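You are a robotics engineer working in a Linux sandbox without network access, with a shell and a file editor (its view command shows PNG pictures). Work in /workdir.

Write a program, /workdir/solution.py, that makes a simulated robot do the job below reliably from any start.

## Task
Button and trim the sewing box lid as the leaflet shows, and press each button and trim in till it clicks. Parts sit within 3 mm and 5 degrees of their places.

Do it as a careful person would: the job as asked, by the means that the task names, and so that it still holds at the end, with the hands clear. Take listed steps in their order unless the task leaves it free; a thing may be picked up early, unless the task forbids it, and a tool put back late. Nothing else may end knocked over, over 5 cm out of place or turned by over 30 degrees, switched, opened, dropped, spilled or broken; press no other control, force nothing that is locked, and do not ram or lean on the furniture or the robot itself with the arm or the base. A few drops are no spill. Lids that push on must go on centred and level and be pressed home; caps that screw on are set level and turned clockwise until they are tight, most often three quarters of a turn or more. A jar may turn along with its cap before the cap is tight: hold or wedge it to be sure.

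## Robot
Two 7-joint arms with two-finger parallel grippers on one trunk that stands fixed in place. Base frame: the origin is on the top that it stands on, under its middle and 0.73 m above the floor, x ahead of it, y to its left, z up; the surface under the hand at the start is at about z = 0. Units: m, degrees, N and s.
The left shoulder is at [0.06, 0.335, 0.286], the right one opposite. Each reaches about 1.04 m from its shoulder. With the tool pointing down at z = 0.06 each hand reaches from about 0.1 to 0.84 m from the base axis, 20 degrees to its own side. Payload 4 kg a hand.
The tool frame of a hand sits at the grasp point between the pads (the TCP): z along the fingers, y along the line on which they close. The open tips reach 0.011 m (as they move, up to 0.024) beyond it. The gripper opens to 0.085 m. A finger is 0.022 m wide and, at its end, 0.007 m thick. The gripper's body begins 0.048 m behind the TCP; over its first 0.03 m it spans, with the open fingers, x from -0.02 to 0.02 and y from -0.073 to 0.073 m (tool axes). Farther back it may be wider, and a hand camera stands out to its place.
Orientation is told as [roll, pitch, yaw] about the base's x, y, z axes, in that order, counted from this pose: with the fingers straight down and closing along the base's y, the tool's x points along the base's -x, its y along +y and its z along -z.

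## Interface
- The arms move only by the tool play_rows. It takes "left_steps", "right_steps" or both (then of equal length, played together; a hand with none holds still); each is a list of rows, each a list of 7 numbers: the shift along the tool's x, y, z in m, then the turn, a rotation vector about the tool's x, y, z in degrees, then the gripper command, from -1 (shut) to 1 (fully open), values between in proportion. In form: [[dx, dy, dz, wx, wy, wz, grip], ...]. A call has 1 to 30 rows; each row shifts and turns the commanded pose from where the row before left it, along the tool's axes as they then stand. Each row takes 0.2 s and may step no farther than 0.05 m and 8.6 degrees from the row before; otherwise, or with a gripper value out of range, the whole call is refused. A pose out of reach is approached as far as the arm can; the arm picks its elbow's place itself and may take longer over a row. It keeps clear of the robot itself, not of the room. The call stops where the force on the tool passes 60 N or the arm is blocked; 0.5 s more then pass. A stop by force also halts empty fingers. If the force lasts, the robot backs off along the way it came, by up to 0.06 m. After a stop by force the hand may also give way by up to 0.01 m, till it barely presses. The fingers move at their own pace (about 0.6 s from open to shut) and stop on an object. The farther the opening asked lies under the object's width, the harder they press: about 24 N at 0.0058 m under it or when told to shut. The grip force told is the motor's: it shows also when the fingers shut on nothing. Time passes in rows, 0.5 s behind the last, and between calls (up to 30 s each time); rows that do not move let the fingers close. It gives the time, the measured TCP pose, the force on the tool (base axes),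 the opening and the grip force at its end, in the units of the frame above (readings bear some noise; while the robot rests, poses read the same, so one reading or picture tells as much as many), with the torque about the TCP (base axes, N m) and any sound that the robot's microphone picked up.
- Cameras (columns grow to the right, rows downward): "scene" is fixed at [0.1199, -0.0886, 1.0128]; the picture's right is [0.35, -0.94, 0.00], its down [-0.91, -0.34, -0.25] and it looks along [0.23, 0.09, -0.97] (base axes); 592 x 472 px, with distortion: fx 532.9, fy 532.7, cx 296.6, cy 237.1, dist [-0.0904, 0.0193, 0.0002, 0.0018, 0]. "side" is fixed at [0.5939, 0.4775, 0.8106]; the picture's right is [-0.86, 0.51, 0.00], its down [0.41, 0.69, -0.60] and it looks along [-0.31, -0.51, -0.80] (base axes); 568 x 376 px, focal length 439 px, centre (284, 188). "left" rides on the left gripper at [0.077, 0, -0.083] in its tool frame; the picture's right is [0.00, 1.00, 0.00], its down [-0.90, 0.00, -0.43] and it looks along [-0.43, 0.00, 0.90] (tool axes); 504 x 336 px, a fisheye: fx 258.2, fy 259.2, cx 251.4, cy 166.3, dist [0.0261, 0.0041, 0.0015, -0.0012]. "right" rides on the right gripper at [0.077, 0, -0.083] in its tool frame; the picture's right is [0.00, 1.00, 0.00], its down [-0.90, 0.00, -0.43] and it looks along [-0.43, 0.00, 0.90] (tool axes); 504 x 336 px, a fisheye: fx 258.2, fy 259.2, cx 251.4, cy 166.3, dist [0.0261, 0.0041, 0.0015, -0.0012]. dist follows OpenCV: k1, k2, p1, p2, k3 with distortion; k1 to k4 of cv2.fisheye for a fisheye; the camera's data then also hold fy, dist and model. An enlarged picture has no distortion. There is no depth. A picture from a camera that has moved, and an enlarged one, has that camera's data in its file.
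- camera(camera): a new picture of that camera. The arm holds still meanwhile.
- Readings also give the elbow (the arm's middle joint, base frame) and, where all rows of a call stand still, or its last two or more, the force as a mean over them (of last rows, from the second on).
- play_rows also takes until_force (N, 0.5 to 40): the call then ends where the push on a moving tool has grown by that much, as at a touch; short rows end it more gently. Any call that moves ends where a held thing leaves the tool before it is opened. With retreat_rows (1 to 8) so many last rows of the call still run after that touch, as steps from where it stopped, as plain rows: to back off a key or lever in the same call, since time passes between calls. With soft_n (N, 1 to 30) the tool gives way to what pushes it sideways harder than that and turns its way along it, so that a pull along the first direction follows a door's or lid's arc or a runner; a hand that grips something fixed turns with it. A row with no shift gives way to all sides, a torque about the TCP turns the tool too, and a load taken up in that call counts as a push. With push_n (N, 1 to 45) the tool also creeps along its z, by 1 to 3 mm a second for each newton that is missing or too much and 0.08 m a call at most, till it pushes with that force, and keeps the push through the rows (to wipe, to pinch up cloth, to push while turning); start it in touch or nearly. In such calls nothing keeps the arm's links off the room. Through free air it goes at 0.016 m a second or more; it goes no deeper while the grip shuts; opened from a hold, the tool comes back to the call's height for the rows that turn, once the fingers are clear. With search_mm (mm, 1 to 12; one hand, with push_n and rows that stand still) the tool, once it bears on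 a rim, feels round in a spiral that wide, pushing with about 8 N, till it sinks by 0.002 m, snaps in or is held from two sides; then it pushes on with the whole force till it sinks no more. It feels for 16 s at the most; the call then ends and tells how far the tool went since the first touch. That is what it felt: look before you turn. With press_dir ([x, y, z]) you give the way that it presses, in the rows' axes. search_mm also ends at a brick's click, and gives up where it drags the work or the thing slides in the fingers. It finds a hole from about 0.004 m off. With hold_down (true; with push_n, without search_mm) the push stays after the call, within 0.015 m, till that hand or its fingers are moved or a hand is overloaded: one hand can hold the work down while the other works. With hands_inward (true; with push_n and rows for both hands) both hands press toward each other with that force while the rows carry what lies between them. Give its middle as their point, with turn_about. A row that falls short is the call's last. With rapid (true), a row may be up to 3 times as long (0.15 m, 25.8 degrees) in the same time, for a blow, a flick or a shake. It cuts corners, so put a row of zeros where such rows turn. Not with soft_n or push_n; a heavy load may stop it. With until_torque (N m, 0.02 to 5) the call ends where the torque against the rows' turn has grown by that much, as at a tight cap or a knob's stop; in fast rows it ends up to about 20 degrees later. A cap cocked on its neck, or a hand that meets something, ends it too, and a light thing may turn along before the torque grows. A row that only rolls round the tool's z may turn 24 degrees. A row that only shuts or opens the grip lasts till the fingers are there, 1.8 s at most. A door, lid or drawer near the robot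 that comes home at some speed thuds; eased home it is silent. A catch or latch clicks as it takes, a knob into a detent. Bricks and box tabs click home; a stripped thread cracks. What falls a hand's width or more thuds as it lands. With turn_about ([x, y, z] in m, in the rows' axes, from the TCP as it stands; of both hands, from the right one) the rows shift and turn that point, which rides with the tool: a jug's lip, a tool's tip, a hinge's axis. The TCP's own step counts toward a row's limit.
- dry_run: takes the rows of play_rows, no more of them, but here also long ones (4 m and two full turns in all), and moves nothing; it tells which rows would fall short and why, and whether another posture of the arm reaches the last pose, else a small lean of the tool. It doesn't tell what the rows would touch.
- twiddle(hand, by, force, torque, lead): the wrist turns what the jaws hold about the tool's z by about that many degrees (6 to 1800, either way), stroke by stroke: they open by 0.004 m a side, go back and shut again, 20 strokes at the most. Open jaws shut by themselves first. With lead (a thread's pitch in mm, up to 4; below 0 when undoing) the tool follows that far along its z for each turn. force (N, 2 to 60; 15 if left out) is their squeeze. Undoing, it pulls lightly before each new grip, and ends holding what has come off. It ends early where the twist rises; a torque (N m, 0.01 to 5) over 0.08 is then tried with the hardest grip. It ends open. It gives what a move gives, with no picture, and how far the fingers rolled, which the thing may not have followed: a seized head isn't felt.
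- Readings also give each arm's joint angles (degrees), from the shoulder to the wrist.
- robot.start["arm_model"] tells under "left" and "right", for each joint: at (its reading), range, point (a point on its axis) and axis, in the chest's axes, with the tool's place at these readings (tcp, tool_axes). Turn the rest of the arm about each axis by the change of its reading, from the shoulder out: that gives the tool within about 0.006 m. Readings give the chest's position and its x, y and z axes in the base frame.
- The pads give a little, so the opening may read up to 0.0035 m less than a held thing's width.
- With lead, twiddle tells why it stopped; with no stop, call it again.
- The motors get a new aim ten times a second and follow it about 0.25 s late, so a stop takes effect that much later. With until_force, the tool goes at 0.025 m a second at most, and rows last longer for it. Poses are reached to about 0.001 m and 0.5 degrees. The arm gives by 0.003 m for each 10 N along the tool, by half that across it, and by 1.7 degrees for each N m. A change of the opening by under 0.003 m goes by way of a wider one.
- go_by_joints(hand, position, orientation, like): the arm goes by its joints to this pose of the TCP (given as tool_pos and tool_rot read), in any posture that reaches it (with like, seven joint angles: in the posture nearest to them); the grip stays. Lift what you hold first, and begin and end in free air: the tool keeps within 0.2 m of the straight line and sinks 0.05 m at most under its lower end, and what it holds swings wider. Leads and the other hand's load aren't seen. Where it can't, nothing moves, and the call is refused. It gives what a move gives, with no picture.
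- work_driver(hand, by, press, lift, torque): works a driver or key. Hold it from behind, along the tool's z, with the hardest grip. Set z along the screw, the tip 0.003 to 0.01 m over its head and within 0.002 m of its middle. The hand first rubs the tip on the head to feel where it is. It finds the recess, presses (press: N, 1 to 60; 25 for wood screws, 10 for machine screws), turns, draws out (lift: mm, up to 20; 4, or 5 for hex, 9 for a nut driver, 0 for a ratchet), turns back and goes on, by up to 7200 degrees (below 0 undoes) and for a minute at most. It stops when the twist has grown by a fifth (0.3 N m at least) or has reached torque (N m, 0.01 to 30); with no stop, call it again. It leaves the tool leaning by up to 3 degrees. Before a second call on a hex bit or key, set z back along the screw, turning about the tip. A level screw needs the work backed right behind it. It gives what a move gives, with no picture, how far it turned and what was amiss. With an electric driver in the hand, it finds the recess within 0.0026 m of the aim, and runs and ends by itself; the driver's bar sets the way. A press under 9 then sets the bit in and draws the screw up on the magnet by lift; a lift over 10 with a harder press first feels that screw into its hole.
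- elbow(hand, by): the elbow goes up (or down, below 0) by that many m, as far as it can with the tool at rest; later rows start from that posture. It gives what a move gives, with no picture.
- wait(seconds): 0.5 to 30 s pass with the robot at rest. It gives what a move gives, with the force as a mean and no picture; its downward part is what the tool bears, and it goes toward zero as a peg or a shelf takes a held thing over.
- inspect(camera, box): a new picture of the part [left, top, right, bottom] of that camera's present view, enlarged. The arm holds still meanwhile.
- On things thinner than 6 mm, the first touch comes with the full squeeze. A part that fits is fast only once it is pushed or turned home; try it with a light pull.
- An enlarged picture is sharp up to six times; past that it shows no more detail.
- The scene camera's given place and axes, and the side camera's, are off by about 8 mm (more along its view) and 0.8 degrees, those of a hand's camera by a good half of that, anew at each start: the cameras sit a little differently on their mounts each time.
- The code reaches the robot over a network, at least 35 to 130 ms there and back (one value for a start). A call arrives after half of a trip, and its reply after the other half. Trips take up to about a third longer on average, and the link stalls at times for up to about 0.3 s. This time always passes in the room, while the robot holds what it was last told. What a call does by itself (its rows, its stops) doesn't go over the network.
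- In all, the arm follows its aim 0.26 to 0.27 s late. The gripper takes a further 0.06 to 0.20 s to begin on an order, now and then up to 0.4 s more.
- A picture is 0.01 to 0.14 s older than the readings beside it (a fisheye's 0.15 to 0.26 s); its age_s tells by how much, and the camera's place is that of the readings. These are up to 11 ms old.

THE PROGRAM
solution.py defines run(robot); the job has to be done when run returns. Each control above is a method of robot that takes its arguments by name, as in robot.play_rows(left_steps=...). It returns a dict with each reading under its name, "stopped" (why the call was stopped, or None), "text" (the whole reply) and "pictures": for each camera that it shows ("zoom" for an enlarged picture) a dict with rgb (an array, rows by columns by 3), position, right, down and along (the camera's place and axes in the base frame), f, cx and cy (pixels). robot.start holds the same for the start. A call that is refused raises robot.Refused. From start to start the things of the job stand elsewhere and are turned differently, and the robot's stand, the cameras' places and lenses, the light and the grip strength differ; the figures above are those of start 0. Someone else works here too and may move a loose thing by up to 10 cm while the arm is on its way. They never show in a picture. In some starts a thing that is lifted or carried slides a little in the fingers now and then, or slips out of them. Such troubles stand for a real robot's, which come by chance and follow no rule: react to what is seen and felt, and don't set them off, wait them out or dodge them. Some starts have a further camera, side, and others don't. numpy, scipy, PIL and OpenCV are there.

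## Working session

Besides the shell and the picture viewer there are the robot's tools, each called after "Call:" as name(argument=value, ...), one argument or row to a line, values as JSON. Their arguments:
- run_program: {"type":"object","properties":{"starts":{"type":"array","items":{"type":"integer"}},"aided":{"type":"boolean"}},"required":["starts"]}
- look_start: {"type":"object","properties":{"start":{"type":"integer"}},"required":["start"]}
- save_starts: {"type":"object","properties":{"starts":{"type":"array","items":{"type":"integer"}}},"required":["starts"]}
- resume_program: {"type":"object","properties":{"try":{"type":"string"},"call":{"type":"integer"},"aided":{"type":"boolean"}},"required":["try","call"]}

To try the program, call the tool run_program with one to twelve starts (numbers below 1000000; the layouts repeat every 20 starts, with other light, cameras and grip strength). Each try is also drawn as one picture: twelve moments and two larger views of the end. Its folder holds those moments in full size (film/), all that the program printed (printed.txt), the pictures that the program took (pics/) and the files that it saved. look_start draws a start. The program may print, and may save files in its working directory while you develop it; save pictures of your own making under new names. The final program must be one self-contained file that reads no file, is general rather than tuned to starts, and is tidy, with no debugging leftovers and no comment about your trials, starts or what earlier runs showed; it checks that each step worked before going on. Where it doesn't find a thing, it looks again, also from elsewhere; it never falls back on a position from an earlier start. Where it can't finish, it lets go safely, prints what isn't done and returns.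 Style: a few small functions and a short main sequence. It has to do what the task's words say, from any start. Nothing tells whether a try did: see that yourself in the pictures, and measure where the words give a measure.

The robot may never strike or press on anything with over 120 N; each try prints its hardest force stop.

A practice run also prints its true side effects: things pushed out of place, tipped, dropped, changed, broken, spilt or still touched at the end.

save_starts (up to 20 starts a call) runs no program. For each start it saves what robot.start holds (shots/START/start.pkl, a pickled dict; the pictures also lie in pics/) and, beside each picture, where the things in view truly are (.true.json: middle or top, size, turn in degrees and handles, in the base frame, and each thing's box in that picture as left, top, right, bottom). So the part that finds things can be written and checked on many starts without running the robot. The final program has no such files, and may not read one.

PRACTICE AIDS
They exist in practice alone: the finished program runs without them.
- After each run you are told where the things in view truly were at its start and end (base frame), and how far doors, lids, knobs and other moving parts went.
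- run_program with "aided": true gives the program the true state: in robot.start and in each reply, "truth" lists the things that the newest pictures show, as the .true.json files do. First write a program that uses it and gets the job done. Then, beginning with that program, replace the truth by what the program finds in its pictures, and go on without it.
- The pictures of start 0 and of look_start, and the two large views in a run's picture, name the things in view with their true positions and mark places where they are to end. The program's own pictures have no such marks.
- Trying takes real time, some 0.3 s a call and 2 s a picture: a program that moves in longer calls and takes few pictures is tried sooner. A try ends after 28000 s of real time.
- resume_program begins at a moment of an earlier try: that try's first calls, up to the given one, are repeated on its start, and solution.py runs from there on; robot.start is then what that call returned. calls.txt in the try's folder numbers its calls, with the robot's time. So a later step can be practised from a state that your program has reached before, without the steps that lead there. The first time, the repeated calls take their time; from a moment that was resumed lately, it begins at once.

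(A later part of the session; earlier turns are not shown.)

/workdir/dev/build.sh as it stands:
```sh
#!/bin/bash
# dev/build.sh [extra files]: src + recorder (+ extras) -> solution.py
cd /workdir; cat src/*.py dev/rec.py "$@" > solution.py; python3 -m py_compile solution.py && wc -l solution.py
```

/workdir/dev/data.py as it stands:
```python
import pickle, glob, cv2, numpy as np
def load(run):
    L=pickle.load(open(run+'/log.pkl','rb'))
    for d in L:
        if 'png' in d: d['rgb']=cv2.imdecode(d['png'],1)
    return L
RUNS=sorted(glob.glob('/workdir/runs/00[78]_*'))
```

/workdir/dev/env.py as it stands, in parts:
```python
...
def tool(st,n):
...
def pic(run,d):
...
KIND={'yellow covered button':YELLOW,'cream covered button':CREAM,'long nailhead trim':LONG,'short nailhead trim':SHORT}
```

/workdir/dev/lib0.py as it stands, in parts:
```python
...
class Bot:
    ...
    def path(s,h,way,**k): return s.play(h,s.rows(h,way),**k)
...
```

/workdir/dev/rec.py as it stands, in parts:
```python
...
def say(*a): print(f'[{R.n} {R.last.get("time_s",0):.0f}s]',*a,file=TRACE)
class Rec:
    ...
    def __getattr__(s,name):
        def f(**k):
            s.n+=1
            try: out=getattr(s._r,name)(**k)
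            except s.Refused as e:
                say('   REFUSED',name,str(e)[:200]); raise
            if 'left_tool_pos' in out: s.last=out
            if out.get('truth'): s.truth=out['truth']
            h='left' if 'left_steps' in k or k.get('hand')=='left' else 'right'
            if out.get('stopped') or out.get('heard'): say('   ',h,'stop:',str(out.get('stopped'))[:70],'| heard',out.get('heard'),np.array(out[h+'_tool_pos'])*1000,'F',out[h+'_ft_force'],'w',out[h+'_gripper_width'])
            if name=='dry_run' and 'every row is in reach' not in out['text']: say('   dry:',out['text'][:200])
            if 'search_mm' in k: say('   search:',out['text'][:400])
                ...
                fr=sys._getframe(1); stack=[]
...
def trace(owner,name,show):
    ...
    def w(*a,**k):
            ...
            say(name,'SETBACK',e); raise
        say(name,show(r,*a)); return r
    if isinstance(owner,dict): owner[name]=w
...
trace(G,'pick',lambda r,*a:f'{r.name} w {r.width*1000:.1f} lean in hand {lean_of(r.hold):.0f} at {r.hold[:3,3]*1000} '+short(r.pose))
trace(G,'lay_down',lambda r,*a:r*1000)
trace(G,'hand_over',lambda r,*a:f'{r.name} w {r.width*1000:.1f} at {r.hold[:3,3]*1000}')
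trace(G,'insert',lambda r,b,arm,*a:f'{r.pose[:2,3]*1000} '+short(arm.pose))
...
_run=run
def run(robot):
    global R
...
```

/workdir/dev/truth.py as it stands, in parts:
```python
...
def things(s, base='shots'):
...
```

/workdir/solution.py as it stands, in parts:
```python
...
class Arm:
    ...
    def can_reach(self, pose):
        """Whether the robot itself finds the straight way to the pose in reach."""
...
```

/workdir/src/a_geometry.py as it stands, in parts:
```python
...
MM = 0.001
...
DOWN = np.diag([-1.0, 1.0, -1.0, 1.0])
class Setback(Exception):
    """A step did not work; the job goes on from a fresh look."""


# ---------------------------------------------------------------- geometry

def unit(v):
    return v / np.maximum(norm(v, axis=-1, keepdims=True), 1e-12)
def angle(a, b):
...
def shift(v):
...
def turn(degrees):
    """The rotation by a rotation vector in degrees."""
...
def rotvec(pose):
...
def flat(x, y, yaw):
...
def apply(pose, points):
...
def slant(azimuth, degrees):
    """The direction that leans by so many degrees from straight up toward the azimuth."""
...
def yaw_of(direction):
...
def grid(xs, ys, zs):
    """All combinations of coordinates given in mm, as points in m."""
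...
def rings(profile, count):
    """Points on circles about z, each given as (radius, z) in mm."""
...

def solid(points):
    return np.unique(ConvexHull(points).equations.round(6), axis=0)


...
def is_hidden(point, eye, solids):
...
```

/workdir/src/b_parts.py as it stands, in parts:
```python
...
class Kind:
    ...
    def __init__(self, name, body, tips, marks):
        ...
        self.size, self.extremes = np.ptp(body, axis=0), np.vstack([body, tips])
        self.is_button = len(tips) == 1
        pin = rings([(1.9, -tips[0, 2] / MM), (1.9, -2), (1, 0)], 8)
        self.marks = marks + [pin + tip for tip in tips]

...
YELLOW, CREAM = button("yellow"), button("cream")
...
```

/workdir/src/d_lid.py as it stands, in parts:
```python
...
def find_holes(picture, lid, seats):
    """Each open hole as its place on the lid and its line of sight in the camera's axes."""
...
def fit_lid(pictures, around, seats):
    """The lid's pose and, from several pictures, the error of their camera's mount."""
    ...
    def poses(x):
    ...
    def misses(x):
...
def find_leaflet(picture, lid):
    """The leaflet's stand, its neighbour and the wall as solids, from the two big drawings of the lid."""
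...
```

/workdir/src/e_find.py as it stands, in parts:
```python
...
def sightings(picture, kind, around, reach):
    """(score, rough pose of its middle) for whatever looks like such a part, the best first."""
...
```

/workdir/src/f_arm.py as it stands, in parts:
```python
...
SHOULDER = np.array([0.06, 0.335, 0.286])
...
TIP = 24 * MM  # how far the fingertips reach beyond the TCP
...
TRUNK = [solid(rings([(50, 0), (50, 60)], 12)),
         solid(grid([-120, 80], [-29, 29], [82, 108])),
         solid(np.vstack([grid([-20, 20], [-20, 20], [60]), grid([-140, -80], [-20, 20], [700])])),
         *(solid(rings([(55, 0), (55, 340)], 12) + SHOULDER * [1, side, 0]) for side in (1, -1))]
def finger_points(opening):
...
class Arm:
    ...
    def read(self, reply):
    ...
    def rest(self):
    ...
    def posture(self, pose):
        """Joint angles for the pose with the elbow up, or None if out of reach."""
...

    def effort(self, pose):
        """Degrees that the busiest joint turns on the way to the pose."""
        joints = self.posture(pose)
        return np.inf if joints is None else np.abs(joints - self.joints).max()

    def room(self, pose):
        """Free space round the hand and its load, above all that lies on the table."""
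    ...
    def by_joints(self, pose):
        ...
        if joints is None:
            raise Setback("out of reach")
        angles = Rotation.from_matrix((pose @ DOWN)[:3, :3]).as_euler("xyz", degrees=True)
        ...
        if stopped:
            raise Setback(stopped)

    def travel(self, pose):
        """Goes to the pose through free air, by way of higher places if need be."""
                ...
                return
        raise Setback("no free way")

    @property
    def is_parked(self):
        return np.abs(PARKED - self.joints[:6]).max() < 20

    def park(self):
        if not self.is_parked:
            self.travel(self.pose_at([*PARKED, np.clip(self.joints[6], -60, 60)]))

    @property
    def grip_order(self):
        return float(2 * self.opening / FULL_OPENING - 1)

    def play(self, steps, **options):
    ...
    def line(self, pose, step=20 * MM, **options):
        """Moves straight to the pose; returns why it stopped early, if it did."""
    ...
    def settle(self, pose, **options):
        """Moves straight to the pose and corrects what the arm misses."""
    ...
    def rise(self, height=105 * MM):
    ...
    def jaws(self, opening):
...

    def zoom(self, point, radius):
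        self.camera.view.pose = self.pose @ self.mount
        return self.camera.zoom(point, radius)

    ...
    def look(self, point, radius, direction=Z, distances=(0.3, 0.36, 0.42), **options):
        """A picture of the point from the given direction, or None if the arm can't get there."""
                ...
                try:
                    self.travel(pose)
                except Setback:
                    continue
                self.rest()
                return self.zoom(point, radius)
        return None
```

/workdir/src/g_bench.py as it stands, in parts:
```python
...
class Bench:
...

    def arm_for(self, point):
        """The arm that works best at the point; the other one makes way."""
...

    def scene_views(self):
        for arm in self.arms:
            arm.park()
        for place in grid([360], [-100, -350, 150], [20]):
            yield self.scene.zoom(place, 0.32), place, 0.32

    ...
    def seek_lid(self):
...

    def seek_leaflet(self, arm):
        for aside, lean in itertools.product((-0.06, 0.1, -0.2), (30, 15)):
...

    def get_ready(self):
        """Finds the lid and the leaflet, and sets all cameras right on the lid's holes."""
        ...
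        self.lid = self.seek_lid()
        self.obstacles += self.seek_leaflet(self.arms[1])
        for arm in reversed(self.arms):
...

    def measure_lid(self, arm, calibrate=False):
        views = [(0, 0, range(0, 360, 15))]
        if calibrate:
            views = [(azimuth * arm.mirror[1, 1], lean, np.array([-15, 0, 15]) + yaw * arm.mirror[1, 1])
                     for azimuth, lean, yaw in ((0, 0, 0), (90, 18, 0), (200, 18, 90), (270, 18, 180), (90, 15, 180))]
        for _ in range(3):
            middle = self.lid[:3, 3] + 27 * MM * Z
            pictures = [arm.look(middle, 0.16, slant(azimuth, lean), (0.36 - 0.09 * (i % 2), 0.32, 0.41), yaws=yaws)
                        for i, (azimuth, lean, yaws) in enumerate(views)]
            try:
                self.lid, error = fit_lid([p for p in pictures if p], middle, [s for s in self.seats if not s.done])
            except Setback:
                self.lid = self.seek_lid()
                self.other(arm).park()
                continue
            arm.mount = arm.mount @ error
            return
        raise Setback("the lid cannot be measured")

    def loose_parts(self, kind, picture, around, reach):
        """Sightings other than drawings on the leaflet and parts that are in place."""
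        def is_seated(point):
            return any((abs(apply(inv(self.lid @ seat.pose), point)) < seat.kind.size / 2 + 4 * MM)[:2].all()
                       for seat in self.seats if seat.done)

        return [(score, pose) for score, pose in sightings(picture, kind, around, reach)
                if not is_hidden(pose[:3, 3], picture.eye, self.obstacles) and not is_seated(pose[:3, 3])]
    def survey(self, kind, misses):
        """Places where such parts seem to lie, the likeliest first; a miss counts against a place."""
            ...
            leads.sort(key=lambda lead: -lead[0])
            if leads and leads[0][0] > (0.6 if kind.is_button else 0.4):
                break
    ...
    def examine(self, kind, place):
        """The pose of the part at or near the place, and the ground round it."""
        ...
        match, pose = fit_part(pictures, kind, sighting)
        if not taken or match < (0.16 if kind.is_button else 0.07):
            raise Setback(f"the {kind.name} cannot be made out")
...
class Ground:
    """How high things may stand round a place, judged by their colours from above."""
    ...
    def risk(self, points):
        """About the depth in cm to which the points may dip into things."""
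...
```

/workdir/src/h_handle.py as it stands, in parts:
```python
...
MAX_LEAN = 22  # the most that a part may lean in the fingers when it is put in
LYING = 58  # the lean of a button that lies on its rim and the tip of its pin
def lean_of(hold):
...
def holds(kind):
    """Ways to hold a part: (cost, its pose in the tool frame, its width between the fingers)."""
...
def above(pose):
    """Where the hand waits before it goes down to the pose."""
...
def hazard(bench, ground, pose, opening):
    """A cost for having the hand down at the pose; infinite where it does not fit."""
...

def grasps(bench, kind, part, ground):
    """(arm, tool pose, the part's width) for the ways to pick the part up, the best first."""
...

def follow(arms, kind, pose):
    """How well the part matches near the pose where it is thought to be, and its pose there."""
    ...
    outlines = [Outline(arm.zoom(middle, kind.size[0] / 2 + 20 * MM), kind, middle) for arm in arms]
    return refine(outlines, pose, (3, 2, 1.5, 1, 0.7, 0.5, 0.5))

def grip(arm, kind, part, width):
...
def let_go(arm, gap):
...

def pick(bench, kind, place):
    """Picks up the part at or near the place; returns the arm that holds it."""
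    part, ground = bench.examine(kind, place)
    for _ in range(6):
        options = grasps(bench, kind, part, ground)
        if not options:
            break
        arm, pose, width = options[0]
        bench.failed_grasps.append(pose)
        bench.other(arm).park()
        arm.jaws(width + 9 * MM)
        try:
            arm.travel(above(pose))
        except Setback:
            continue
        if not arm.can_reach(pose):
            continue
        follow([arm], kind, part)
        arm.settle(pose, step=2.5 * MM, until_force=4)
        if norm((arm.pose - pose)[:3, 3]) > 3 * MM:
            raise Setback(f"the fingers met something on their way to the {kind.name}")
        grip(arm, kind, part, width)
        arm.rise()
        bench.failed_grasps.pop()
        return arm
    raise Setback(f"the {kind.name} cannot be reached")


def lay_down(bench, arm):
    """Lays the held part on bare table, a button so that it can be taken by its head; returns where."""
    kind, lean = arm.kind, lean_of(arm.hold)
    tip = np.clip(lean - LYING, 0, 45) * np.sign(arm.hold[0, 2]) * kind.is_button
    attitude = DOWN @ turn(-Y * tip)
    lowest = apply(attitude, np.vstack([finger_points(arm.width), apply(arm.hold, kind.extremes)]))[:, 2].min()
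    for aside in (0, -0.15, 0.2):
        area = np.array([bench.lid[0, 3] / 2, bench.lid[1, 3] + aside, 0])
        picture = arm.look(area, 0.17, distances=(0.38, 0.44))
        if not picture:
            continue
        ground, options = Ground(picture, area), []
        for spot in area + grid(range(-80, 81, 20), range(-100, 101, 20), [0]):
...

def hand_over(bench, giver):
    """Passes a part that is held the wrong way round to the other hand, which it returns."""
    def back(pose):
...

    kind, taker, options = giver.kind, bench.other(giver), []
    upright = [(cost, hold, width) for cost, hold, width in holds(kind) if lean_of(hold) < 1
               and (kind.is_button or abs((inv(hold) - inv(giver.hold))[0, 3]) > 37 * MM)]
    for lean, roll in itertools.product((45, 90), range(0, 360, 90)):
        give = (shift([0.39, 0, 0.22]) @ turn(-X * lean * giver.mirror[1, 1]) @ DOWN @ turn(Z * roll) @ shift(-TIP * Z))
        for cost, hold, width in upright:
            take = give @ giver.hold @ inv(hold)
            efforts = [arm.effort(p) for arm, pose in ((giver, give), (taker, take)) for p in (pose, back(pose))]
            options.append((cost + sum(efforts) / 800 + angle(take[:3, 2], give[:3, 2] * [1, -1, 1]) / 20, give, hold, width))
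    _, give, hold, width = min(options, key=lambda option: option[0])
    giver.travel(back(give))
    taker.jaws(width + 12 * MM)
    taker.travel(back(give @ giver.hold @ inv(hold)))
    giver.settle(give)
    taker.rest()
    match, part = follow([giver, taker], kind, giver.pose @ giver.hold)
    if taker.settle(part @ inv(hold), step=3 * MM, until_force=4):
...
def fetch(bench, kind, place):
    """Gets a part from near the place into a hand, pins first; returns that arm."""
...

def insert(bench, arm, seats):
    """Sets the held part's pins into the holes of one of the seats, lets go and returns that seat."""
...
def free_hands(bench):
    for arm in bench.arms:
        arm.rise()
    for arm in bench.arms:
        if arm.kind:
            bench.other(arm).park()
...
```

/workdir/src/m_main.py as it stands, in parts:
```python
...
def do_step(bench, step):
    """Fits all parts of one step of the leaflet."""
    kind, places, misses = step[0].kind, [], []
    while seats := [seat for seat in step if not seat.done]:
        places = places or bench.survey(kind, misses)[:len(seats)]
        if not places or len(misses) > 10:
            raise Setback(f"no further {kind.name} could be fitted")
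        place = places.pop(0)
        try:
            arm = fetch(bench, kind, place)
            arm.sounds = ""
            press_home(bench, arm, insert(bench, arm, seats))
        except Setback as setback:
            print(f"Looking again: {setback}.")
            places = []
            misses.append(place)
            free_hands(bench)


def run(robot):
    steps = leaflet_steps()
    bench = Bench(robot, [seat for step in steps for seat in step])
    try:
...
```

View /workdir/runs/009_start18/film.png

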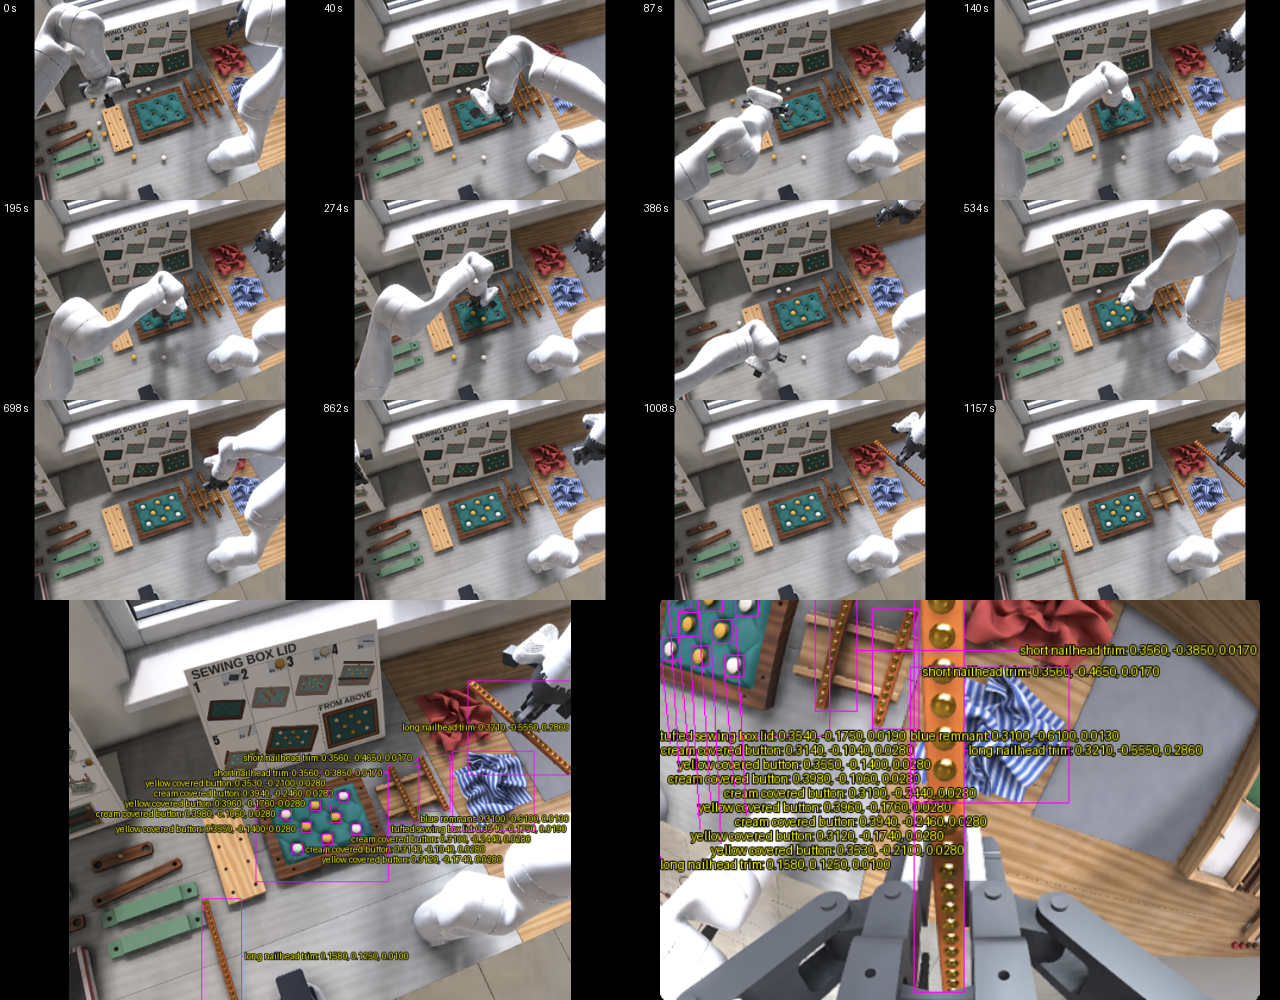

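```bash
cd /workdir && cat > dev/t_slide.py <<'E'
exec(open('/workdir/dev/env.py').read())
NAMES={v.name:k for k,v in KIND.items()}
for run in sys.argv[1:]:
    last=None
    for d in pickle.load(open(f'/workdir/runs/{run}/log.pkl','rb')):
        for name,kn,hold in d.get('held',[]):
            k=KIND[NAMES[kn]]; T=[t for t in d['truth'] or [] if t['name']==NAMES[kn]]
            if not T: continue
            tp=tool(d['state'],name); p=tp@hold; c=apply(p,Z*(.5 if k.is_button else -.5)*MM)
            t=min(T,key=lambda t:norm(c-t['centre']))
            print(run,d['call'],name,kn,'true-assumed (tool)',tp[:3,:3].T@(t['centre']-c)*1000,'tilt',round(angle(p[:3,2],-Z)),t['tilt'],'w',d['state'][name+'_gripper_width'],d['state'][name+'_finger_force'])
E
python3 dev/t_slide.py 009_start18; sed -n 480,490p runs/009_start18/calls.txt | cut -c1-300; python3 - <<'E'
import sys; sys.path.insert(0,'/workdir/dev')
import truth as TR
for i in range(20):
    T=TR.things(i)
    print(i,[(t['name'][:14],[round(x*1000) for x in t['centre'][:2]],t['yaw']) for t in T if 'box lid' in t['name'] or 'rest' in t['name'] or 'block' in t['name']])
E
```

```text
009_start18 72 left yellow button true-assumed (tool) [-0.04  0.11  0.59] tilt 13 13 w 0.0208 28.0
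009_start18 75 left yellow button true-assumed (tool) [-0.19 -0.52  0.7 ] tilt 0 0 w 0.0208 28.1
009_start18 105 left yellow button true-assumed (tool) [-0.75  0.1  -0.15] tilt 13 13 w 0.0209 28.2
009_start18 108 left yellow button true-assumed (tool) [-0.19 -0.17  0.38] tilt 0 0 w 0.0209 28.1
009_start18 139 left yellow button true-assumed (tool) [-0.08  0.52  0.18] tilt 13 13 w 0.0213 28.1
009_start18 142 left yellow button true-assumed (tool) [ 0.32  0.38 -0.05] tilt 0 0 w 0.0213 28.3
009_start18 149 left yellow button true-assumed (tool) [0.01 0.28 0.19] tilt 12 13 w 0.0213 28.0
009_start18 152 left yellow button true-assumed (tool) [-0.18 -0.45  0.55] tilt 0 0 w 0.0213 27.7
009_start18 228 left yellow button true-assumed (tool) [ 0.6  -0.32  0.19] tilt 13 13 w 0.0215 27.9
009_start18 231 left yellow button true-assumed (tool) [ 0.82 -0.11  0.3 ] tilt 0 1 w 0.0215 27.2
009_start18 266 left cream button true-assumed (tool) [-0.33 -0.13 -0.69] tilt 12 12 w 0.0217 27.9
009_start18 269 left cream button true-assumed (tool) [ 0.04 -0.16 -0.3 ] tilt 0 2 w 0.0217 28.1
009_start18 300 right cream button true-assumed (tool) [-0.01 -0.55 -0.27] tilt 12 12 w 0.0212 27.8
009_start18 303 right cream button true-assumed (tool) [-0.68  0.21  0.57] tilt 0 1 w 0.0212 28.5
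009_start18 338 right cream button true-assumed (tool) [-0.23  0.03 -0.69] tilt 12 12 w 0.0218 27.8
009_start18 341 right cream button true-assumed (tool) [-0.03 -0.49  0.43] tilt 0 0 w 0.0218 28.0
009_start18 376 left cream button true-assumed (tool) [-0.    0.34 -0.24] tilt 13 13 w 0.0214 27.9
009_start18 379 left cream button true-assumed (tool) [-0.22 -0.27 -0.42] tilt 0 0 w 0.0214 28.1
009_start18 415 right long trim true-assumed (tool) [-0.03  0.28 -0.58] tilt 12 12 w 0.0138 27.5
009_start18 417 right long trim true-assumed (tool) [ 0.36 -0.02 -1.1 ] tilt 0 0 w 0.0138 28.1
009_start18 420 right long trim true-assumed (tool) [-0.08  0.3  -0.48] tilt 12 12 w 0.0138 27.8
009_start18 422 right long trim true-assumed (tool) [ 0.6  -0.34 -0.4 ] tilt 0 0 w 0.0138 28.8
009_start18 425 right long trim true-assumed (tool) [ 0.25  0.   -0.12] tilt 12 12 w 0.0138 28.0
009_start18 427 right long trim true-assumed (tool) [ 0.53 -0.59 -0.91] tilt 0 0 w 0.0138 27.8
009_start18 430 right long trim true-assumed (tool) [ 0.5   0.34 -0.56] tilt 12 13 w 0.0138 27.9
009_start18 434 right long trim true-assumed (tool) [ 0.56  0.27 -0.68] tilt 12 12 w 0.0138 27.6
009_start18 437 right long trim true-assumed (tool) [ 0.19  0.33 -0.51] tilt 12 13 w 0.0138 27.7
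009_start18 475 right long trim true-assumed (tool) [-0.37 -0.43 -0.97] tilt 45 46 w 0.0101 28.1
009_start18 476 right long trim true-assumed (tool) [-0.37 -0.43 -0.97] tilt 45 46 w 0.0101 28.1
009_start18 485 left long trim true-assumed (tool) [-0.53  0.39  0.12] tilt 13 13 w 0.014 27.6
009_start18 487 left long trim true-assumed (tool) [-0.94  0.36  5.24] tilt 0 0 w 0.014 27.4
009_start18 552 left long trim true-assumed (tool) [-0.51 -0.36  1.11] tilt 90 90 w 0.014 28.2
009_start18 553 left long trim true-assumed (tool) [-0.51 -0.36  1.11] tilt 90 90 w 0.014 28.2
009_start18 563 right long trim true-assumed (tool) [ 0.3   0.07 -0.24] tilt 12 12 w 0.014 27.8
009_start18 565 right long trim true-assumed (tool) [ 0.28 -0.11  0.59] tilt 0 1 w 0.014 27.5
009_start18 568 right long trim true-assumed (tool) [ 0.36 -0.12 -0.12] tilt 12 12 w 0.014 28.1
009_start18 570 right long trim true-assumed (tool) [ 0.15 -0.08 -0.21] tilt 0 1 w 0.014 27.8
009_start18 573 right long trim true-assumed (tool) [0.92 0.14 0.1 ] tilt 12 12 w 0.014 28.2
009_start18 575 right long trim true-assumed (tool) [ 0.43 -0.03 -0.11] tilt 0 1 w 0.014 27.5
009_start18 578 right long trim true-assumed (tool) [0.9  0.23 0.31] tilt 12 12 w 0.014 27.1
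009_start18 582 right long trim true-assumed (tool) [ 0.93  0.45 -0.21] tilt 12 12 w 0.014 28.0
009_start18 585 right long trim true-assumed (tool) [ 0.66 -0.06  0.17] tilt 12 12 w 0.014 27.8
009_start18 616 right long trim true-assumed (tool) [ 0.01 -0.05 -0.51] tilt 13 13 w 0.0138 27.7
009_start18 618 right long trim true-assumed (tool) [ 0.07  0.02 -0.95] tilt 0 0 w 0.0138 28.2
009_start18 621 right long trim true-assumed (tool) [-0.3   0.56  2.38] tilt 13 12 w 0.0138 27.4
009_start18 623 right long trim true-assumed (tool) [-0.03  0.11  2.85] tilt 0 0 w 0.0138 28.3
009_start18 626 right long trim true-assumed (tool) [-0.4  -0.36  2.37] tilt 13 13 w 0.0138 28.0
009_start18 628 right long trim true-assumed (tool) [0.12 0.23 2.55] tilt 0 0 w 0.0138 28.0
009_start18 631 right long trim true-assumed (tool) [0.15 0.4  2.51] tilt 13 13 w 0.0138 28.1
009_start18 635 right long trim true-assumed (tool) [-0.2   0.52  2.85] tilt 13 13 w 0.0138 28.2
009_start18 638 right long trim true-assumed (tool) [0.17 0.01 2.91] tilt 13 13 w 0.0138 27.8
480 842.3 s play_rows
481 844.8 s play_rows
482 848.4 s go_by_joints
483 852.2 s go_by_joints
484 853.3 s wait
485 853.5 s inspect
486 858.4 s go_by_joints
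487 858.5 s inspect
488 861.8 s go_by_joints
489 864.4 s go_by_joints
490 865.5 s wait
0 [('button block', [356, 135], -90.0), ('trim rest', [376, -314], -86.0), ('tufted sewing ', [335, -70], 87.0)]
1 [('button block', [356, 35], -90.0), ('tufted sewing ', [356, -175], -90.0)]
2 [('button block', [356, 35], -90.0), ('tufted sewing ', [380, -157], -88.0)]
3 [('button block', [354, 21], -90.0), ('tufted sewing ', [348, -174], -86.0)]
4 [('trim rest', [387, -359], -92.0), ('tufted sewing ', [353, -130], -92.0)]
5 [('tufted sewing ', [356, -175], -90.0)]
6 [('button block', [356, 35], -90.0), ('tufted sewing ', [362, -181], -88.0)]
7 [('trim rest', [384, -309], -88.0), ('tufted sewing ', [356, -75], -90.0)]
8 [('button block', [367, 96], -88.0), ('trim rest', [359, -358], -91.0), ('tufted sewing ', [356, -125], -90.0)]
9 [('button block', [344, 71], -89.0), ('tufted sewing ', [356, -175], -90.0)]
10 [('tufted sewing ', [363, -179], -88.0)]
11 [('button block', [356, 35], -90.0), ('trim rest', [354, -399], -86.0), ('tufted sewing ', [356, -175], -90.0)]
12 [('tufted sewing ', [356, -175], -90.0)]
13 [('trim rest', [380, -309], -89.0), ('tufted sewing ', [355, -74], -89.0)]
14 [('tufted sewing ', [356, -75], -90.0)]
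15 [('button block', [356, 135], -90.0), ('trim rest', [374, -312], -90.0), ('tufted sewing ', [356, -75], -90.0)]
16 [('trim rest', [384, -297], -83.0), ('tufted sewing ', [350, -58], -91.0)]
17 [('button block', [356, 135], -90.0), ('tufted sewing ', [357, -71], -86.0)]
18 [('trim rest', [356, -405], -90.0), ('tufted sewing ', [354, -175], -92.0)]
19 [('tufted sewing ', [356, -175], -90.0)]
```

```bash
cd /workdir
cat > /tmp/t1.py <<'E'
exec(open('/workdir/dev/env.py').read())
L=pickle.load(open('/workdir/runs/009_start18/log.pkl','rb'))
for d in L:
    if d['cam']=='scene' and 'survey' in d['stack'] and d['call']<60:
        p=pic('',d); print(d['call'],p.eye)
        for pl in grid([360], [-100, -350, 150], [20]):
            print([(round(float(s),2),(q[:2,3]*1000).astype(int).tolist(),is_hidden(q[:3,3],p.eye,d['obstacles'])) for s,q in sightings(p,YELLOW,pl,0.32) if s>.4])
for d in L:
    if ('measure_lid' in d['stack'] and d['call'] in(376,491,503)) or (d['cam']=='scene' and d['call']==390):
        p=pic('',d)
        for k in (YELLOW,CREAM): print(d['call'],k.name,[(round(float(s),2),(q[:2,3]*1000).astype(int).tolist()) for s,q in sightings(p,k,np.array([.355,-.175,.02]),0.13)])
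E
python3 /tmp/t1.py; cat dev/t_sight.py
```

```text
exec(open('dev/env.py').read())
import time
for r in RUNS:
    L=load(r); T=[t for t in TR.things(layout(r)) if t['name'] in KIND]; lid=true_lid(r)
    V=[d for d in L if d['tag']=='scene']; C=[np.array([x,lid[1,3]+y,.02]) for x in (.2,.48) for y in (.3,0,-.3)]
    out=r[-7:]; t0=time.time()
    for kind in (YELLOW,CREAM,LONG,SHORT):
        tt=[np.array(t['centre'][:2]) for t in T if KIND[t['name']] is kind]; best=np.zeros(len(tt)); fp=[]
        for d,c in zip(V,C):
            for s,pose in sightings(pic(r,d),kind,c,0.2):
                e=norm(tt-pose[:2,3],axis=1)
                if e.min()<0.03: best[e.argmin()]=max(best[e.argmin()],s)
                else: fp.append((round(float(s),2),*(pose[:2,3]*1000).astype(int).tolist()))
        out+=f' | {kind.name[0]} {best.min():.2f} n{len(fp)} {sorted(fp)[::-1][:2]}'.replace(', ',',')
    print(out,round(time.time()-t0))Traceback (most recent call last):
  File "/tmp/t1.py", line 5, in <module>
    p=pic('',d); print(d['call'],p.eye)
  File "<string>", line 16, in pic
  File "/workdir/src/c_picture.py", line 15, in __init__
    self.rgb = data["rgb"]
               ~~~~^^^^^^^
KeyError: 'rgb'
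```

```bash
cd /workdir && cat dev/data.py dev/mont.py && sed -i "s#L=pickle.load(open('/workdir/runs/009_start18/log.pkl','rb'))#L=load('/workdir/runs/009_start18')#" /tmp/t1.py && python3 /tmp/t1.py
```

```text
import pickle, glob, cv2, numpy as np
def load(run):
    L=pickle.load(open(run+'/log.pkl','rb'))
    for d in L:
        if 'png' in d: d['rgb']=cv2.imdecode(d['png'],1)
    return L
RUNS=sorted(glob.glob('/workdir/runs/00[78]_*'))
import sys, cv2, numpy as np
def mont(files,out,cols=2,h=None,label=False):
    ims=[cv2.imread(f) if isinstance(f,str) else f for f in files]
    if h: ims=[cv2.resize(i,(int(i.shape[1]*h/i.shape[0]),h),interpolation=cv2.INTER_AREA if h<i.shape[0] else cv2.INTER_CUBIC) for i in ims]
    H=max(i.shape[0] for i in ims);W=max(i.shape[1] for i in ims)
    rows=(len(ims)+cols-1)//cols
    M=np.zeros((rows*H,cols*W,3),np.uint8)
    for k,i in enumerate(ims):
        M[k//cols*H:k//cols*H+i.shape[0],k%cols*W:k%cols*W+i.shape[1]]=i
        if label and isinstance(files[k],str): cv2.putText(M,files[k].split('/')[-1][:-4],(k%cols*W+3,k//cols*H+14),0,0.5,(0,0,255),1)
    cv2.imwrite(out,M)
if __name__=='__main__':
    mont(sys.argv[4:],sys.argv[1],int(sys.argv[2]),int(sys.argv[3]),True)
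49 [ 0.06 -0.06  0.99]
[(0.85, [516, 105], np.False_), (0.76, [343, 93], np.False_), (0.7, [364, 158], np.False_), (0.59, [204, 2], np.False_)]
[]
[(0.85, [516, 105], np.False_), (0.76, [343, 93], np.False_), (0.7, [364, 158], np.False_), (0.59, [204, 2], np.False_)]
50 [ 0.06 -0.06  0.99]
[(0.93, [205, 2], np.False_)]
[]
[(0.93, [205, 2], np.False_)]
51 [ 0.06 -0.06  0.99]
[(0.83, [516, 105], np.False_), (0.74, [343, 93], np.False_), (0.73, [364, 158], np.False_), (0.58, [204, 2], np.False_)]
[]
[(0.83, [516, 105], np.False_), (0.74, [343, 93], np.False_), (0.73, [364, 158], np.False_), (0.58, [204, 2], np.False_)]
376 yellow button [(0.84, [395, -175]), (0.81, [353, -137]), (0.78, [351, -210]), (0.72, [308, -173]), (0.32, [397, -107])]
376 cream button [(0.69, [395, -249]), (0.66, [308, -247]), (0.62, [312, -99])]
390 yellow button [(0.73, [399, -177]), (0.71, [359, -141]), (0.61, [357, -211]), (0.61, [316, -175])]
390 cream button [(0.51, [400, -249]), (0.5, [404, -108]), (0.46, [316, -247]), (0.44, [319, -106]), (0.34, [391, -33]), (0.34, [329, -33]), (0.34, [356, -33]), (0.32, [229, -218]), (0.32, [232, -65]), (0.31, [237, -33]), (0.3, [230, -139])]
491 yellow button [(0.84, [395, -175]), (0.8, [353, -137]), (0.77, [351, -210]), (0.72, [308, -173])]
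491 cream button [(0.71, [399, -102]), (0.7, [395, -249]), (0.64, [308, -247]), (0.62, [312, -99]), (0.31, [462, -58]), (0.31, [461, -79])]
503 yellow button [(0.84, [395, -176]), (0.82, [353, -137]), (0.77, [351, -211]), (0.73, [308, -173])]
503 cream button [(0.71, [399, -102]), (0.7, [395, -250]), (0.65, [308, -247]), (0.62, [312, -100]), (0.31, [456, -256])]
```

```bash
cd /workdir && python3 - <<'E'
import re
def sub(f,a,b,n=1):
    s=open(f).read(); assert s.count(a)>=1,(f,a); 
    if n==1: assert s.count(a)==1,(f,a,s.count(a))
    open(f,'w').write(s.replace(a,b))
def between(f,a,b,new):
    s=open(f).read(); i=s.index(a); j=s.index(b,i) if b else len(s)
    open(f,'w').write(s[:i]+new+s[j:])
open('dev/ed.py','w').write('''def sub(f,a,b):
    s=open(f).read(); assert s.count(a)==1,(f,a,s.count(a))
    open(f,'w').write(s.replace(a,b))
def between(f,a,b,new):
    s=open(f).read(); assert s.count(a)==1,(f,a,s.count(a)); i=s.index(a); j=s.index(b,i+1) if b else len(s)
    open(f,'w').write(s[:i]+new+s[j:])
import glob
A,B,C,D,E,F,G,H,*_,M=sorted(glob.glob('/workdir/src/*.py'))
''')
exec(open('dev/ed.py').read())
sub(A,'''a fresh look."""
''','''a fresh look."""


class Blocked(Setback):
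    """An arm cannot get to a pose."""
''')
sub(B,'''        self.is_button = len(tips) == 1
''','''        self.is_button = len(tips) == 1
        self.least_match = 0.16 if self.is_button else 0.07
''')
sub(F,'raise Setback("out of reach")','raise Blocked("the place is out of reach")')
sub(F,'raise Setback(stopped)','raise Blocked(stopped)')
sub(F,'raise Setback("no free way")','raise Blocked("there is no free way")')
sub(F,'''    def zoom(self, point, radius):
''','''    def zoom(self, point, radius):
        self.rest()
''')
sub(F,'''                try:
                    self.travel(pose)
                except Setback:
                    continue
                self.rest()
                return self.zoom(point, radius)
''','''                with suppress(Blocked):
                    self.travel(pose)
                    return self.zoom(point, radius)
''')
between(G,'        self.obstacles += self.seek_leaflet(self.arms[1])','        arm.park()\n        with','''        self.obstacles += self.seek_leaflet()
        for arm in self.arms:
            self.measure_lid(arm, calibrate=True)
        self.obstacles[:] = TRUNK + self.seek_leaflet()
''')
between(G,'    def seek_leaflet(','    def get_ready','''    def seek_leaflet(self):
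        for arm, aside, lean in itertools.product(reversed(self.arms), (-0.06, 0.1, -0.2), (30, 15)):
            self.other(arm).park()
            picture = arm.look(self.lid[:3, 3] + [0.2, aside, 0.06], 0.25, slant(180, lean), (0.45, 0.52))
            if picture:
                with suppress(Setback):
                    return find_leaflet(picture, self.lid)
        raise Setback("the leaflet is nowhere to be seen")

''')
sub(G,'''        arm.park()
        with suppress(Setback):
            seen =''','''        self.park()
        with suppress(Setback):
            seen =''')
sub(G,'''    def scene_views(self):
        for arm in self.arms:
            arm.park()
''','''    def park(self):
        for arm in self.arms:
            with suppress(Blocked):
                arm.park()

    def scene_views(self):
        self.park()
''')
between(G,'    def measure_lid(','    def loose_parts','''    def measure_lid(self, arm, calibrate=False):
        """Measures the lid's pose with an empty hand; to calibrate, also where that hand's camera sits."""
        side = arm.mirror[1, 1]
        for attempt in range(3):
            views = [(slant(120 * attempt, 10 * attempt), range(0, 360, 15))]
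            if calibrate:
                views = [(slant(azimuth * side, lean), np.array([-15, 0, 15]) + yaw * side) for azimuth, lean, yaw in
                         ((0, 0, 0), (90, 18, 0), (200, 18, 90), (270, 18, 180), (90, 15, 180))]
            self.other(arm).park()
            middle = self.lid[:3, 3] + 27 * MM * Z
            pictures = [arm.look(middle, 0.16, direction, (0.36 - 0.09 * (i % 2), 0.32, 0.41), yaws=yaws)
                        for i, (direction, yaws) in enumerate(views)]
            with suppress(Setback):
                self.lid, error = fit_lid([p for p in pictures if p], middle, self.open_seats())
                arm.mount = arm.mount @ error
                return
            self.lid = self.seek_lid()
        raise Setback("the lid cannot be measured")

    def sees_hole(self, arm, seat):
        """Whether the seat's hole that is nearest to the arm's camera is where it should be."""
        hole = min(apply(self.lid, seat.holes), key=lambda place: norm(place - arm.eye))
        picture = arm.zoom(hole, 30 * MM)
        return any(norm(apply(picture.pose, seen) - hole) < 1.8 * MM for _, seen in find_holes(picture, self.lid, [seat]))

''')
sub(G,'''    def arm_for(self, point):''','''    def open_seats(self):
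        return [seat for seat in self.seats if not seat.done]

    def arm_for(self, point):''')
sub(F,'''    def zoom(self, point, radius):''','''    @property
    def eye(self):
        return apply(self.pose, self.mount[:3, 3])

    def zoom(self, point, radius):''')
sub(G,'leads[0][0] > (0.6 if kind.is_button else 0.4):','leads[0][0] > (0.5 if kind.is_button else 0.35) + 0.02 * len(misses):')
sub(G,'match < (0.16 if kind.is_button else 0.07)','match < kind.least_match')

between(H,'def grasps(','def follow(','''def upright(pose):
    return shift(pose[:3, 3]) @ turn(Z * yaw_of(-pose[:, 0])) @ DOWN


def placings(bench, arm, kind, hold):
    """(seat, tool pose) for the open seats that the arm reaches with a part held so."""
    for seat, spin in itertools.product(bench.open_seats(), range(0, 360, 90 if kind.is_button else 180)):
        pose = bench.lid @ seat.pose @ turn(Z * spin) @ inv(hold)
        if seat.kind is kind and arm.effort(pose, above(pose), upright(pose)) < np.inf and arm.room(above(pose)) > 0:
            yield seat, pose


def grasps(bench, kind, part, ground):
    """(cost, arm, tool pose, the part's width) for the ways to pick the part up."""
    for cost, hold, width in holds(kind):
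        pose = part @ inv(hold)
        cost += hazard(bench, ground, pose, width + 9 * MM) if angle(pose[:3, 2], -Z) < 56 else np.inf
        for arm in bench.arms if cost < np.inf else ():
            effort = arm.effort(pose, above(pose)) / 400 + 0.5 * arm.is_parked
            if effort < np.inf:
                useless = lean_of(hold) < MAX_LEAN and not any(placings(bench, arm, kind, hold))
                failures = sum(norm((pose - failed)[:3, 3]) < 8 * MM and norm(rotvec(inv(failed) @ pose)) < 25
                               for failed in bench.failed_grasps)
                yield cost + effort + 4 * useless + failures, arm, pose, width


''')
sub(F,'''    def effort(self, pose):
        """Degrees that the busiest joint turns on the way to the pose."""
        joints = self.posture(pose)
        return np.inf if joints is None else np.abs(joints - self.joints).max()
''','''    def effort(self, *poses):
        """Degrees that the busiest joint turns on the way to any of the poses."""
        return max(np.inf if q is None else abs(q - self.joints).max() for q in map(self.posture, poses))
''')
between(H,'def pick(','def hand_over(','''def pick(bench, kind, place):
    """Picks up the part at or near the place; returns the arm that holds it."""
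    part, ground = bench.examine(kind, place)
    for _ in range(6):
        options = cheapest_first(grasps(bench, kind, part, ground))
        if not options:
            break
        _, arm, pose, width = options[0]
        bench.failed_grasps.append(pose)
        bench.other(arm).park()
        arm.jaws(width + 9 * MM)
        with suppress(Blocked):
            arm.travel(above(pose))
            arm.check_reach(pose)
            match, seen = follow([arm], kind, part)
            if match < kind.least_match / 2 or angle(kind.middle(seen) - arm.eye, kind.middle(part) - arm.eye) > 1:
                raise Setback(f"the {kind.name} is not where it was")
            arm.settle(pose, step=2.5 * MM, until_force=4)
            if norm((arm.pose - pose)[:3, 3]) > 3 * MM:
                raise Setback(f"the fingers met something on their way to the {kind.name}")
            grip(arm, kind, part, width)
            arm.rise()
            bench.failed_grasps.pop()
            return arm
    raise Setback(f"the {kind.name} cannot be reached")


def resting_places(bench, arm, area, ground):
    """(cost, tool pose) for ways to lay the held part down with room to take it up again from behind."""
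    kind, hold = arm.kind, arm.hold
    attitude = DOWN @ turn(-Y * np.clip(lean_of(hold) - LYING, 0, 45) * np.sign(hold[0, 2]) * kind.is_button)
    lowest = apply(attitude, np.vstack([finger_points(arm.width), apply(hold, kind.extremes)]))[:, 2].min()
    attitude = shift([*-kind.middle(attitude @ hold)[:2], 0.7 * MM - lowest]) @ attitude
    margin = rings([(r, r / 4) for r in range(0, 71, 10)], 24)
    for spot, yaw in itertools.product(area + grid(range(-75, 76, 25), range(-100, 101, 25), [0]), range(0, 360, 30)):
        pose = flat(*spot[:2], yaw) @ attitude
        again = (shift(spot + 14 * MM * Z) @ turn(Z * (yaw_of((pose @ hold)[:, 2]) + 180)) @ DOWN
                 @ turn(Y * 45) @ shift(-21 * MM * Z))
        effort = arm.effort(pose, above(pose), again, above(again)) / 400
        if effort < np.inf:
            under = apply(pose @ hold, np.linspace(kind.tips[0], kind.tips[-1], 3)) * [1, 1, 0]
            crowding = ground.risk((under[:, None] + margin).reshape(-1, 3))
            yield effort + crowding + sum(hazard(bench, ground, p, 32 * MM) for p in (pose, again)), pose


def lay_down(bench, arm):
    """Lays the held part on bare table, a button so that it can be taken by its head; returns where."""
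    options = []
    for aside in (-0.08, 0.08, -0.24):
        area = np.array([bench.lid[0, 3] / 2, aside * arm.mirror[1, 1], 0])
        picture = arm.look(area, 0.17, distances=(0.38, 0.44))
        options += resting_places(bench, arm, area, Ground(picture, area)) if picture else []
        if any(cost < 2.5 for cost, _ in options):
            break
    for _, pose in cheapest_first(options)[:30]:
        with suppress(Blocked):
            arm.travel(above(pose))
            arm.check_reach(pose)
            arm.settle(pose, step=2.5 * MM, until_force=3)
            let_go(arm, 9 * MM)
            arm.line(above(pose), step=8 * MM)
            return apply(pose, TIP * Z)
    raise Setback("there is no bare place on the table")


''')
sub(A,'''def solid(points):''','''def cheapest_first(options):
    """The options whose cost, their first item, is finite."""
    return sorted((option for option in options if option[0] < np.inf), key=lambda option: option[0])


def solid(points):''')
between(H,'    kind, taker, options = giver.kind','    giver.travel(back(give))','''    kind, taker, options = giver.kind, bench.other(giver), []
    straight = [(cost + 4 * (not any(placings(bench, taker, kind, hold))), hold, width)
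                for cost, hold, width in holds(kind)
                if lean_of(hold) < 1 and (kind.is_button or abs((inv(hold) - inv(giver.hold))[0, 3]) > 37 * MM)]
    for lean, roll in itertools.product((45, 90), range(0, 360, 90)):
        give = shift([0.39, 0, 0.22]) @ turn(-X * lean * giver.mirror[1, 1]) @ DOWN @ turn(Z * roll) @ shift(-TIP * Z)
        for cost, hold, width in straight:
            take = give @ giver.hold @ inv(hold)
            cost += (giver.effort(give, back(give)) + taker.effort(take, back(take))) / 400
            options.append((cost + angle(take[:3, 2], give[:3, 2] * [1, -1, 1]) / 20, give, hold, width))
    _, give, hold, width = min(options, key=lambda option: option[0])
''')
sub(H,'''    taker.rest()
    match, part = follow''','''    _, part = follow''')
sub(H,'(3, 2, 1.5, 1, 0.7, 0.5, 0.5))','(4, 3, 3, 2, 1.5, 1, 0.7, 0.5, 0.5))')
between(H,'def insert(',None,'''def push_in(arm, pose):
    """Lowers the held part toward its seated pose, feeling round for the holes if need be; tells if it went in."""
    def is_in():
        return "snap" in arm.sounds or -3 * MM < (arm.pose - pose)[2, 3] < 0.7 * pin

    pin, arm.sounds = arm.kind.tips[0, 2], ""
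    arm.settle(shift((pin + 9 * MM) * Z) @ pose, step=4 * MM, until_force=4)
    arm.line(shift(-6 * MM * Z) @ pose, step=1.2 * MM, until_force=8)
    if not is_in():
        arm.play([[0] * 6] * 2, push_n=8, search_mm=6, press_dir=(-pose[2, :3]).tolist())
    return is_in()


def insert(bench, arm):
    """Sets the held part's pins into the holes of an open seat, lets go and returns that seat."""
    def cost(placing):
        return arm.effort(placing[1]) / 2000 + norm(placing[1][:3, 3] - apply(other.mirror, SHOULDER))

    other = bench.other(arm)
    for attempt in range(3):
        if attempt:
            arm.rise()
            bench.measure_lid(other)
            other.park()
        for seat, pose in sorted(placings(bench, arm, arm.kind, arm.hold), key=cost)[:1]:
            arm.travel(shift(42 * MM * Z) @ pose @ shift(25 * MM * Y))
            if (bench.sees_hole(arm, seat) or attempt) and push_in(arm, pose):
                let_go(arm, 4.5 * MM)
                arm.line(arm.pose @ shift(-26 * MM * Z), step=6 * MM)
                return seat
    raise Setback(f"the {arm.kind.name} does not go in")


def press_home(bench, arm, seat):
    """Presses on the part over each pin with shut fingers, till it has clicked and sits at its depth."""
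    ridge = np.linspace(*apply(bench.lid, seat.holes[[0, -1]]), 11) + (seat.kind.size[2] + TIP) * Z
    tops = [shift(point - arm.pose[:3, 3]) @ upright(arm.pose) for point in ridge]
    tops = [top for top in tops if arm.effort(top) < np.inf] or [tops[5]]
    arm.jaws(0)
    for force in (8, 20):
        proud = 0
        for top in (tops[0], tops[-1])[:len(seat.holes)]:
            arm.settle(shift(14 * MM * Z) @ top)
            arm.line(shift(-9 * MM * Z) @ top, step=1 * MM, until_force=force)
            proud = max(proud, abs((arm.pose - top)[2, 3]))
            arm.line(shift(14 * MM * Z) @ top)
        if proud < 2 * MM and "snap" in arm.sounds:
            break
    arm.rise()
    if "snap" not in arm.sounds:
        raise Setback(f"the {seat.kind.name} has not clicked home")
    seat.done = True


def free_hands(bench):
    """Lifts the hands clear and lays down what they hold."""
    for arm in bench.arms:
        with suppress(Setback):
            arm.rise()
    for arm in bench.arms:
        with suppress(Setback):
            if arm.kind:
                bench.other(arm).park()
                lay_down(bench, arm)
        arm.rise()


''')
between(M,'    kind, places, misses','def run(','''    kind, places, misses = step[0].kind, [], []
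    while wanted := sum(not seat.done for seat in step):
        if not places:
            with suppress(Setback):
                bench.measure_lid(bench.arm_for(bench.lid[:3, 3]))
            places = bench.survey(kind, misses)[:wanted]
        if not places or len(misses) > 12 or any(arm.kind for arm in bench.arms):
            raise Setback(f"no further {kind.name} could be fitted")
        place = places.pop(0)
        try:
            arm = fetch(bench, kind, place)
            press_home(bench, arm, insert(bench, arm))
        except Setback as setback:
            print(f"Looking again: {setback}.")
            places = []
            misses.append(place)
            free_hands(bench)


''')
sub(M,'''    for arm in bench.arms:
        with suppress(Setback):
            arm.park()
    missing = [seat.kind.name for seat in bench.seats if not seat.done]''','''    bench.park()
    missing = [seat.kind.name for seat in bench.open_seats()]''')
sub('dev/rec.py',"trace(G,'lay_down'","trace(G,'push_in',lambda r,arm,p:f'{r} off {(arm.pose-p)[:3,3]*1000} {arm.sounds}')\ntrace(Bench,'sees_hole',lambda r,*a:r)\ntrace(Bench,'examine',lambda r,*a:'')\ntrace(G,'lay_down'")
sub('dev/rec.py',"        say(name,show(r,*a)); return r","        s=show(r,*a)\n        if str(s): say(name,s)\n        return r")
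sub('dev/rec.py',"str(out.get('stopped'))[:70]","str(out.get('stopped')).replace('the force on the tool changed by as much','force').replace('stopped ','')[:34]")
sub('dev/rec.py',"trace(G,'hand_over'","trace(Arm,'travel',lambda r,*a:'')\ntrace(G,'hand_over'")
E
dev/build.sh
```

```text
1240 solution.py
```

```bash
cd /workdir && python3 - <<'E'
exec(open('dev/ed.py').read())
between(F,'    def can_reach(','    def settle(','''    def check_reach(self, pose):
        """Asks the robot whether the straight way to the pose is within reach and clear of its own body."""
        change = inv(self.pose) @ pose
        row = [*change[:3, 3].tolist(), *rotvec(change).tolist(), self.grip_order]
        if "every row is in reach" not in self.robot.dry_run(**{f"{self.name}_steps": [row]})["text"]:
            raise Blocked("the place is out of reach")

''')
E
dev/build.sh; python3 -m pyflakes solution.py 2>/dev/null | head
```

```text
1241 solution.py
```

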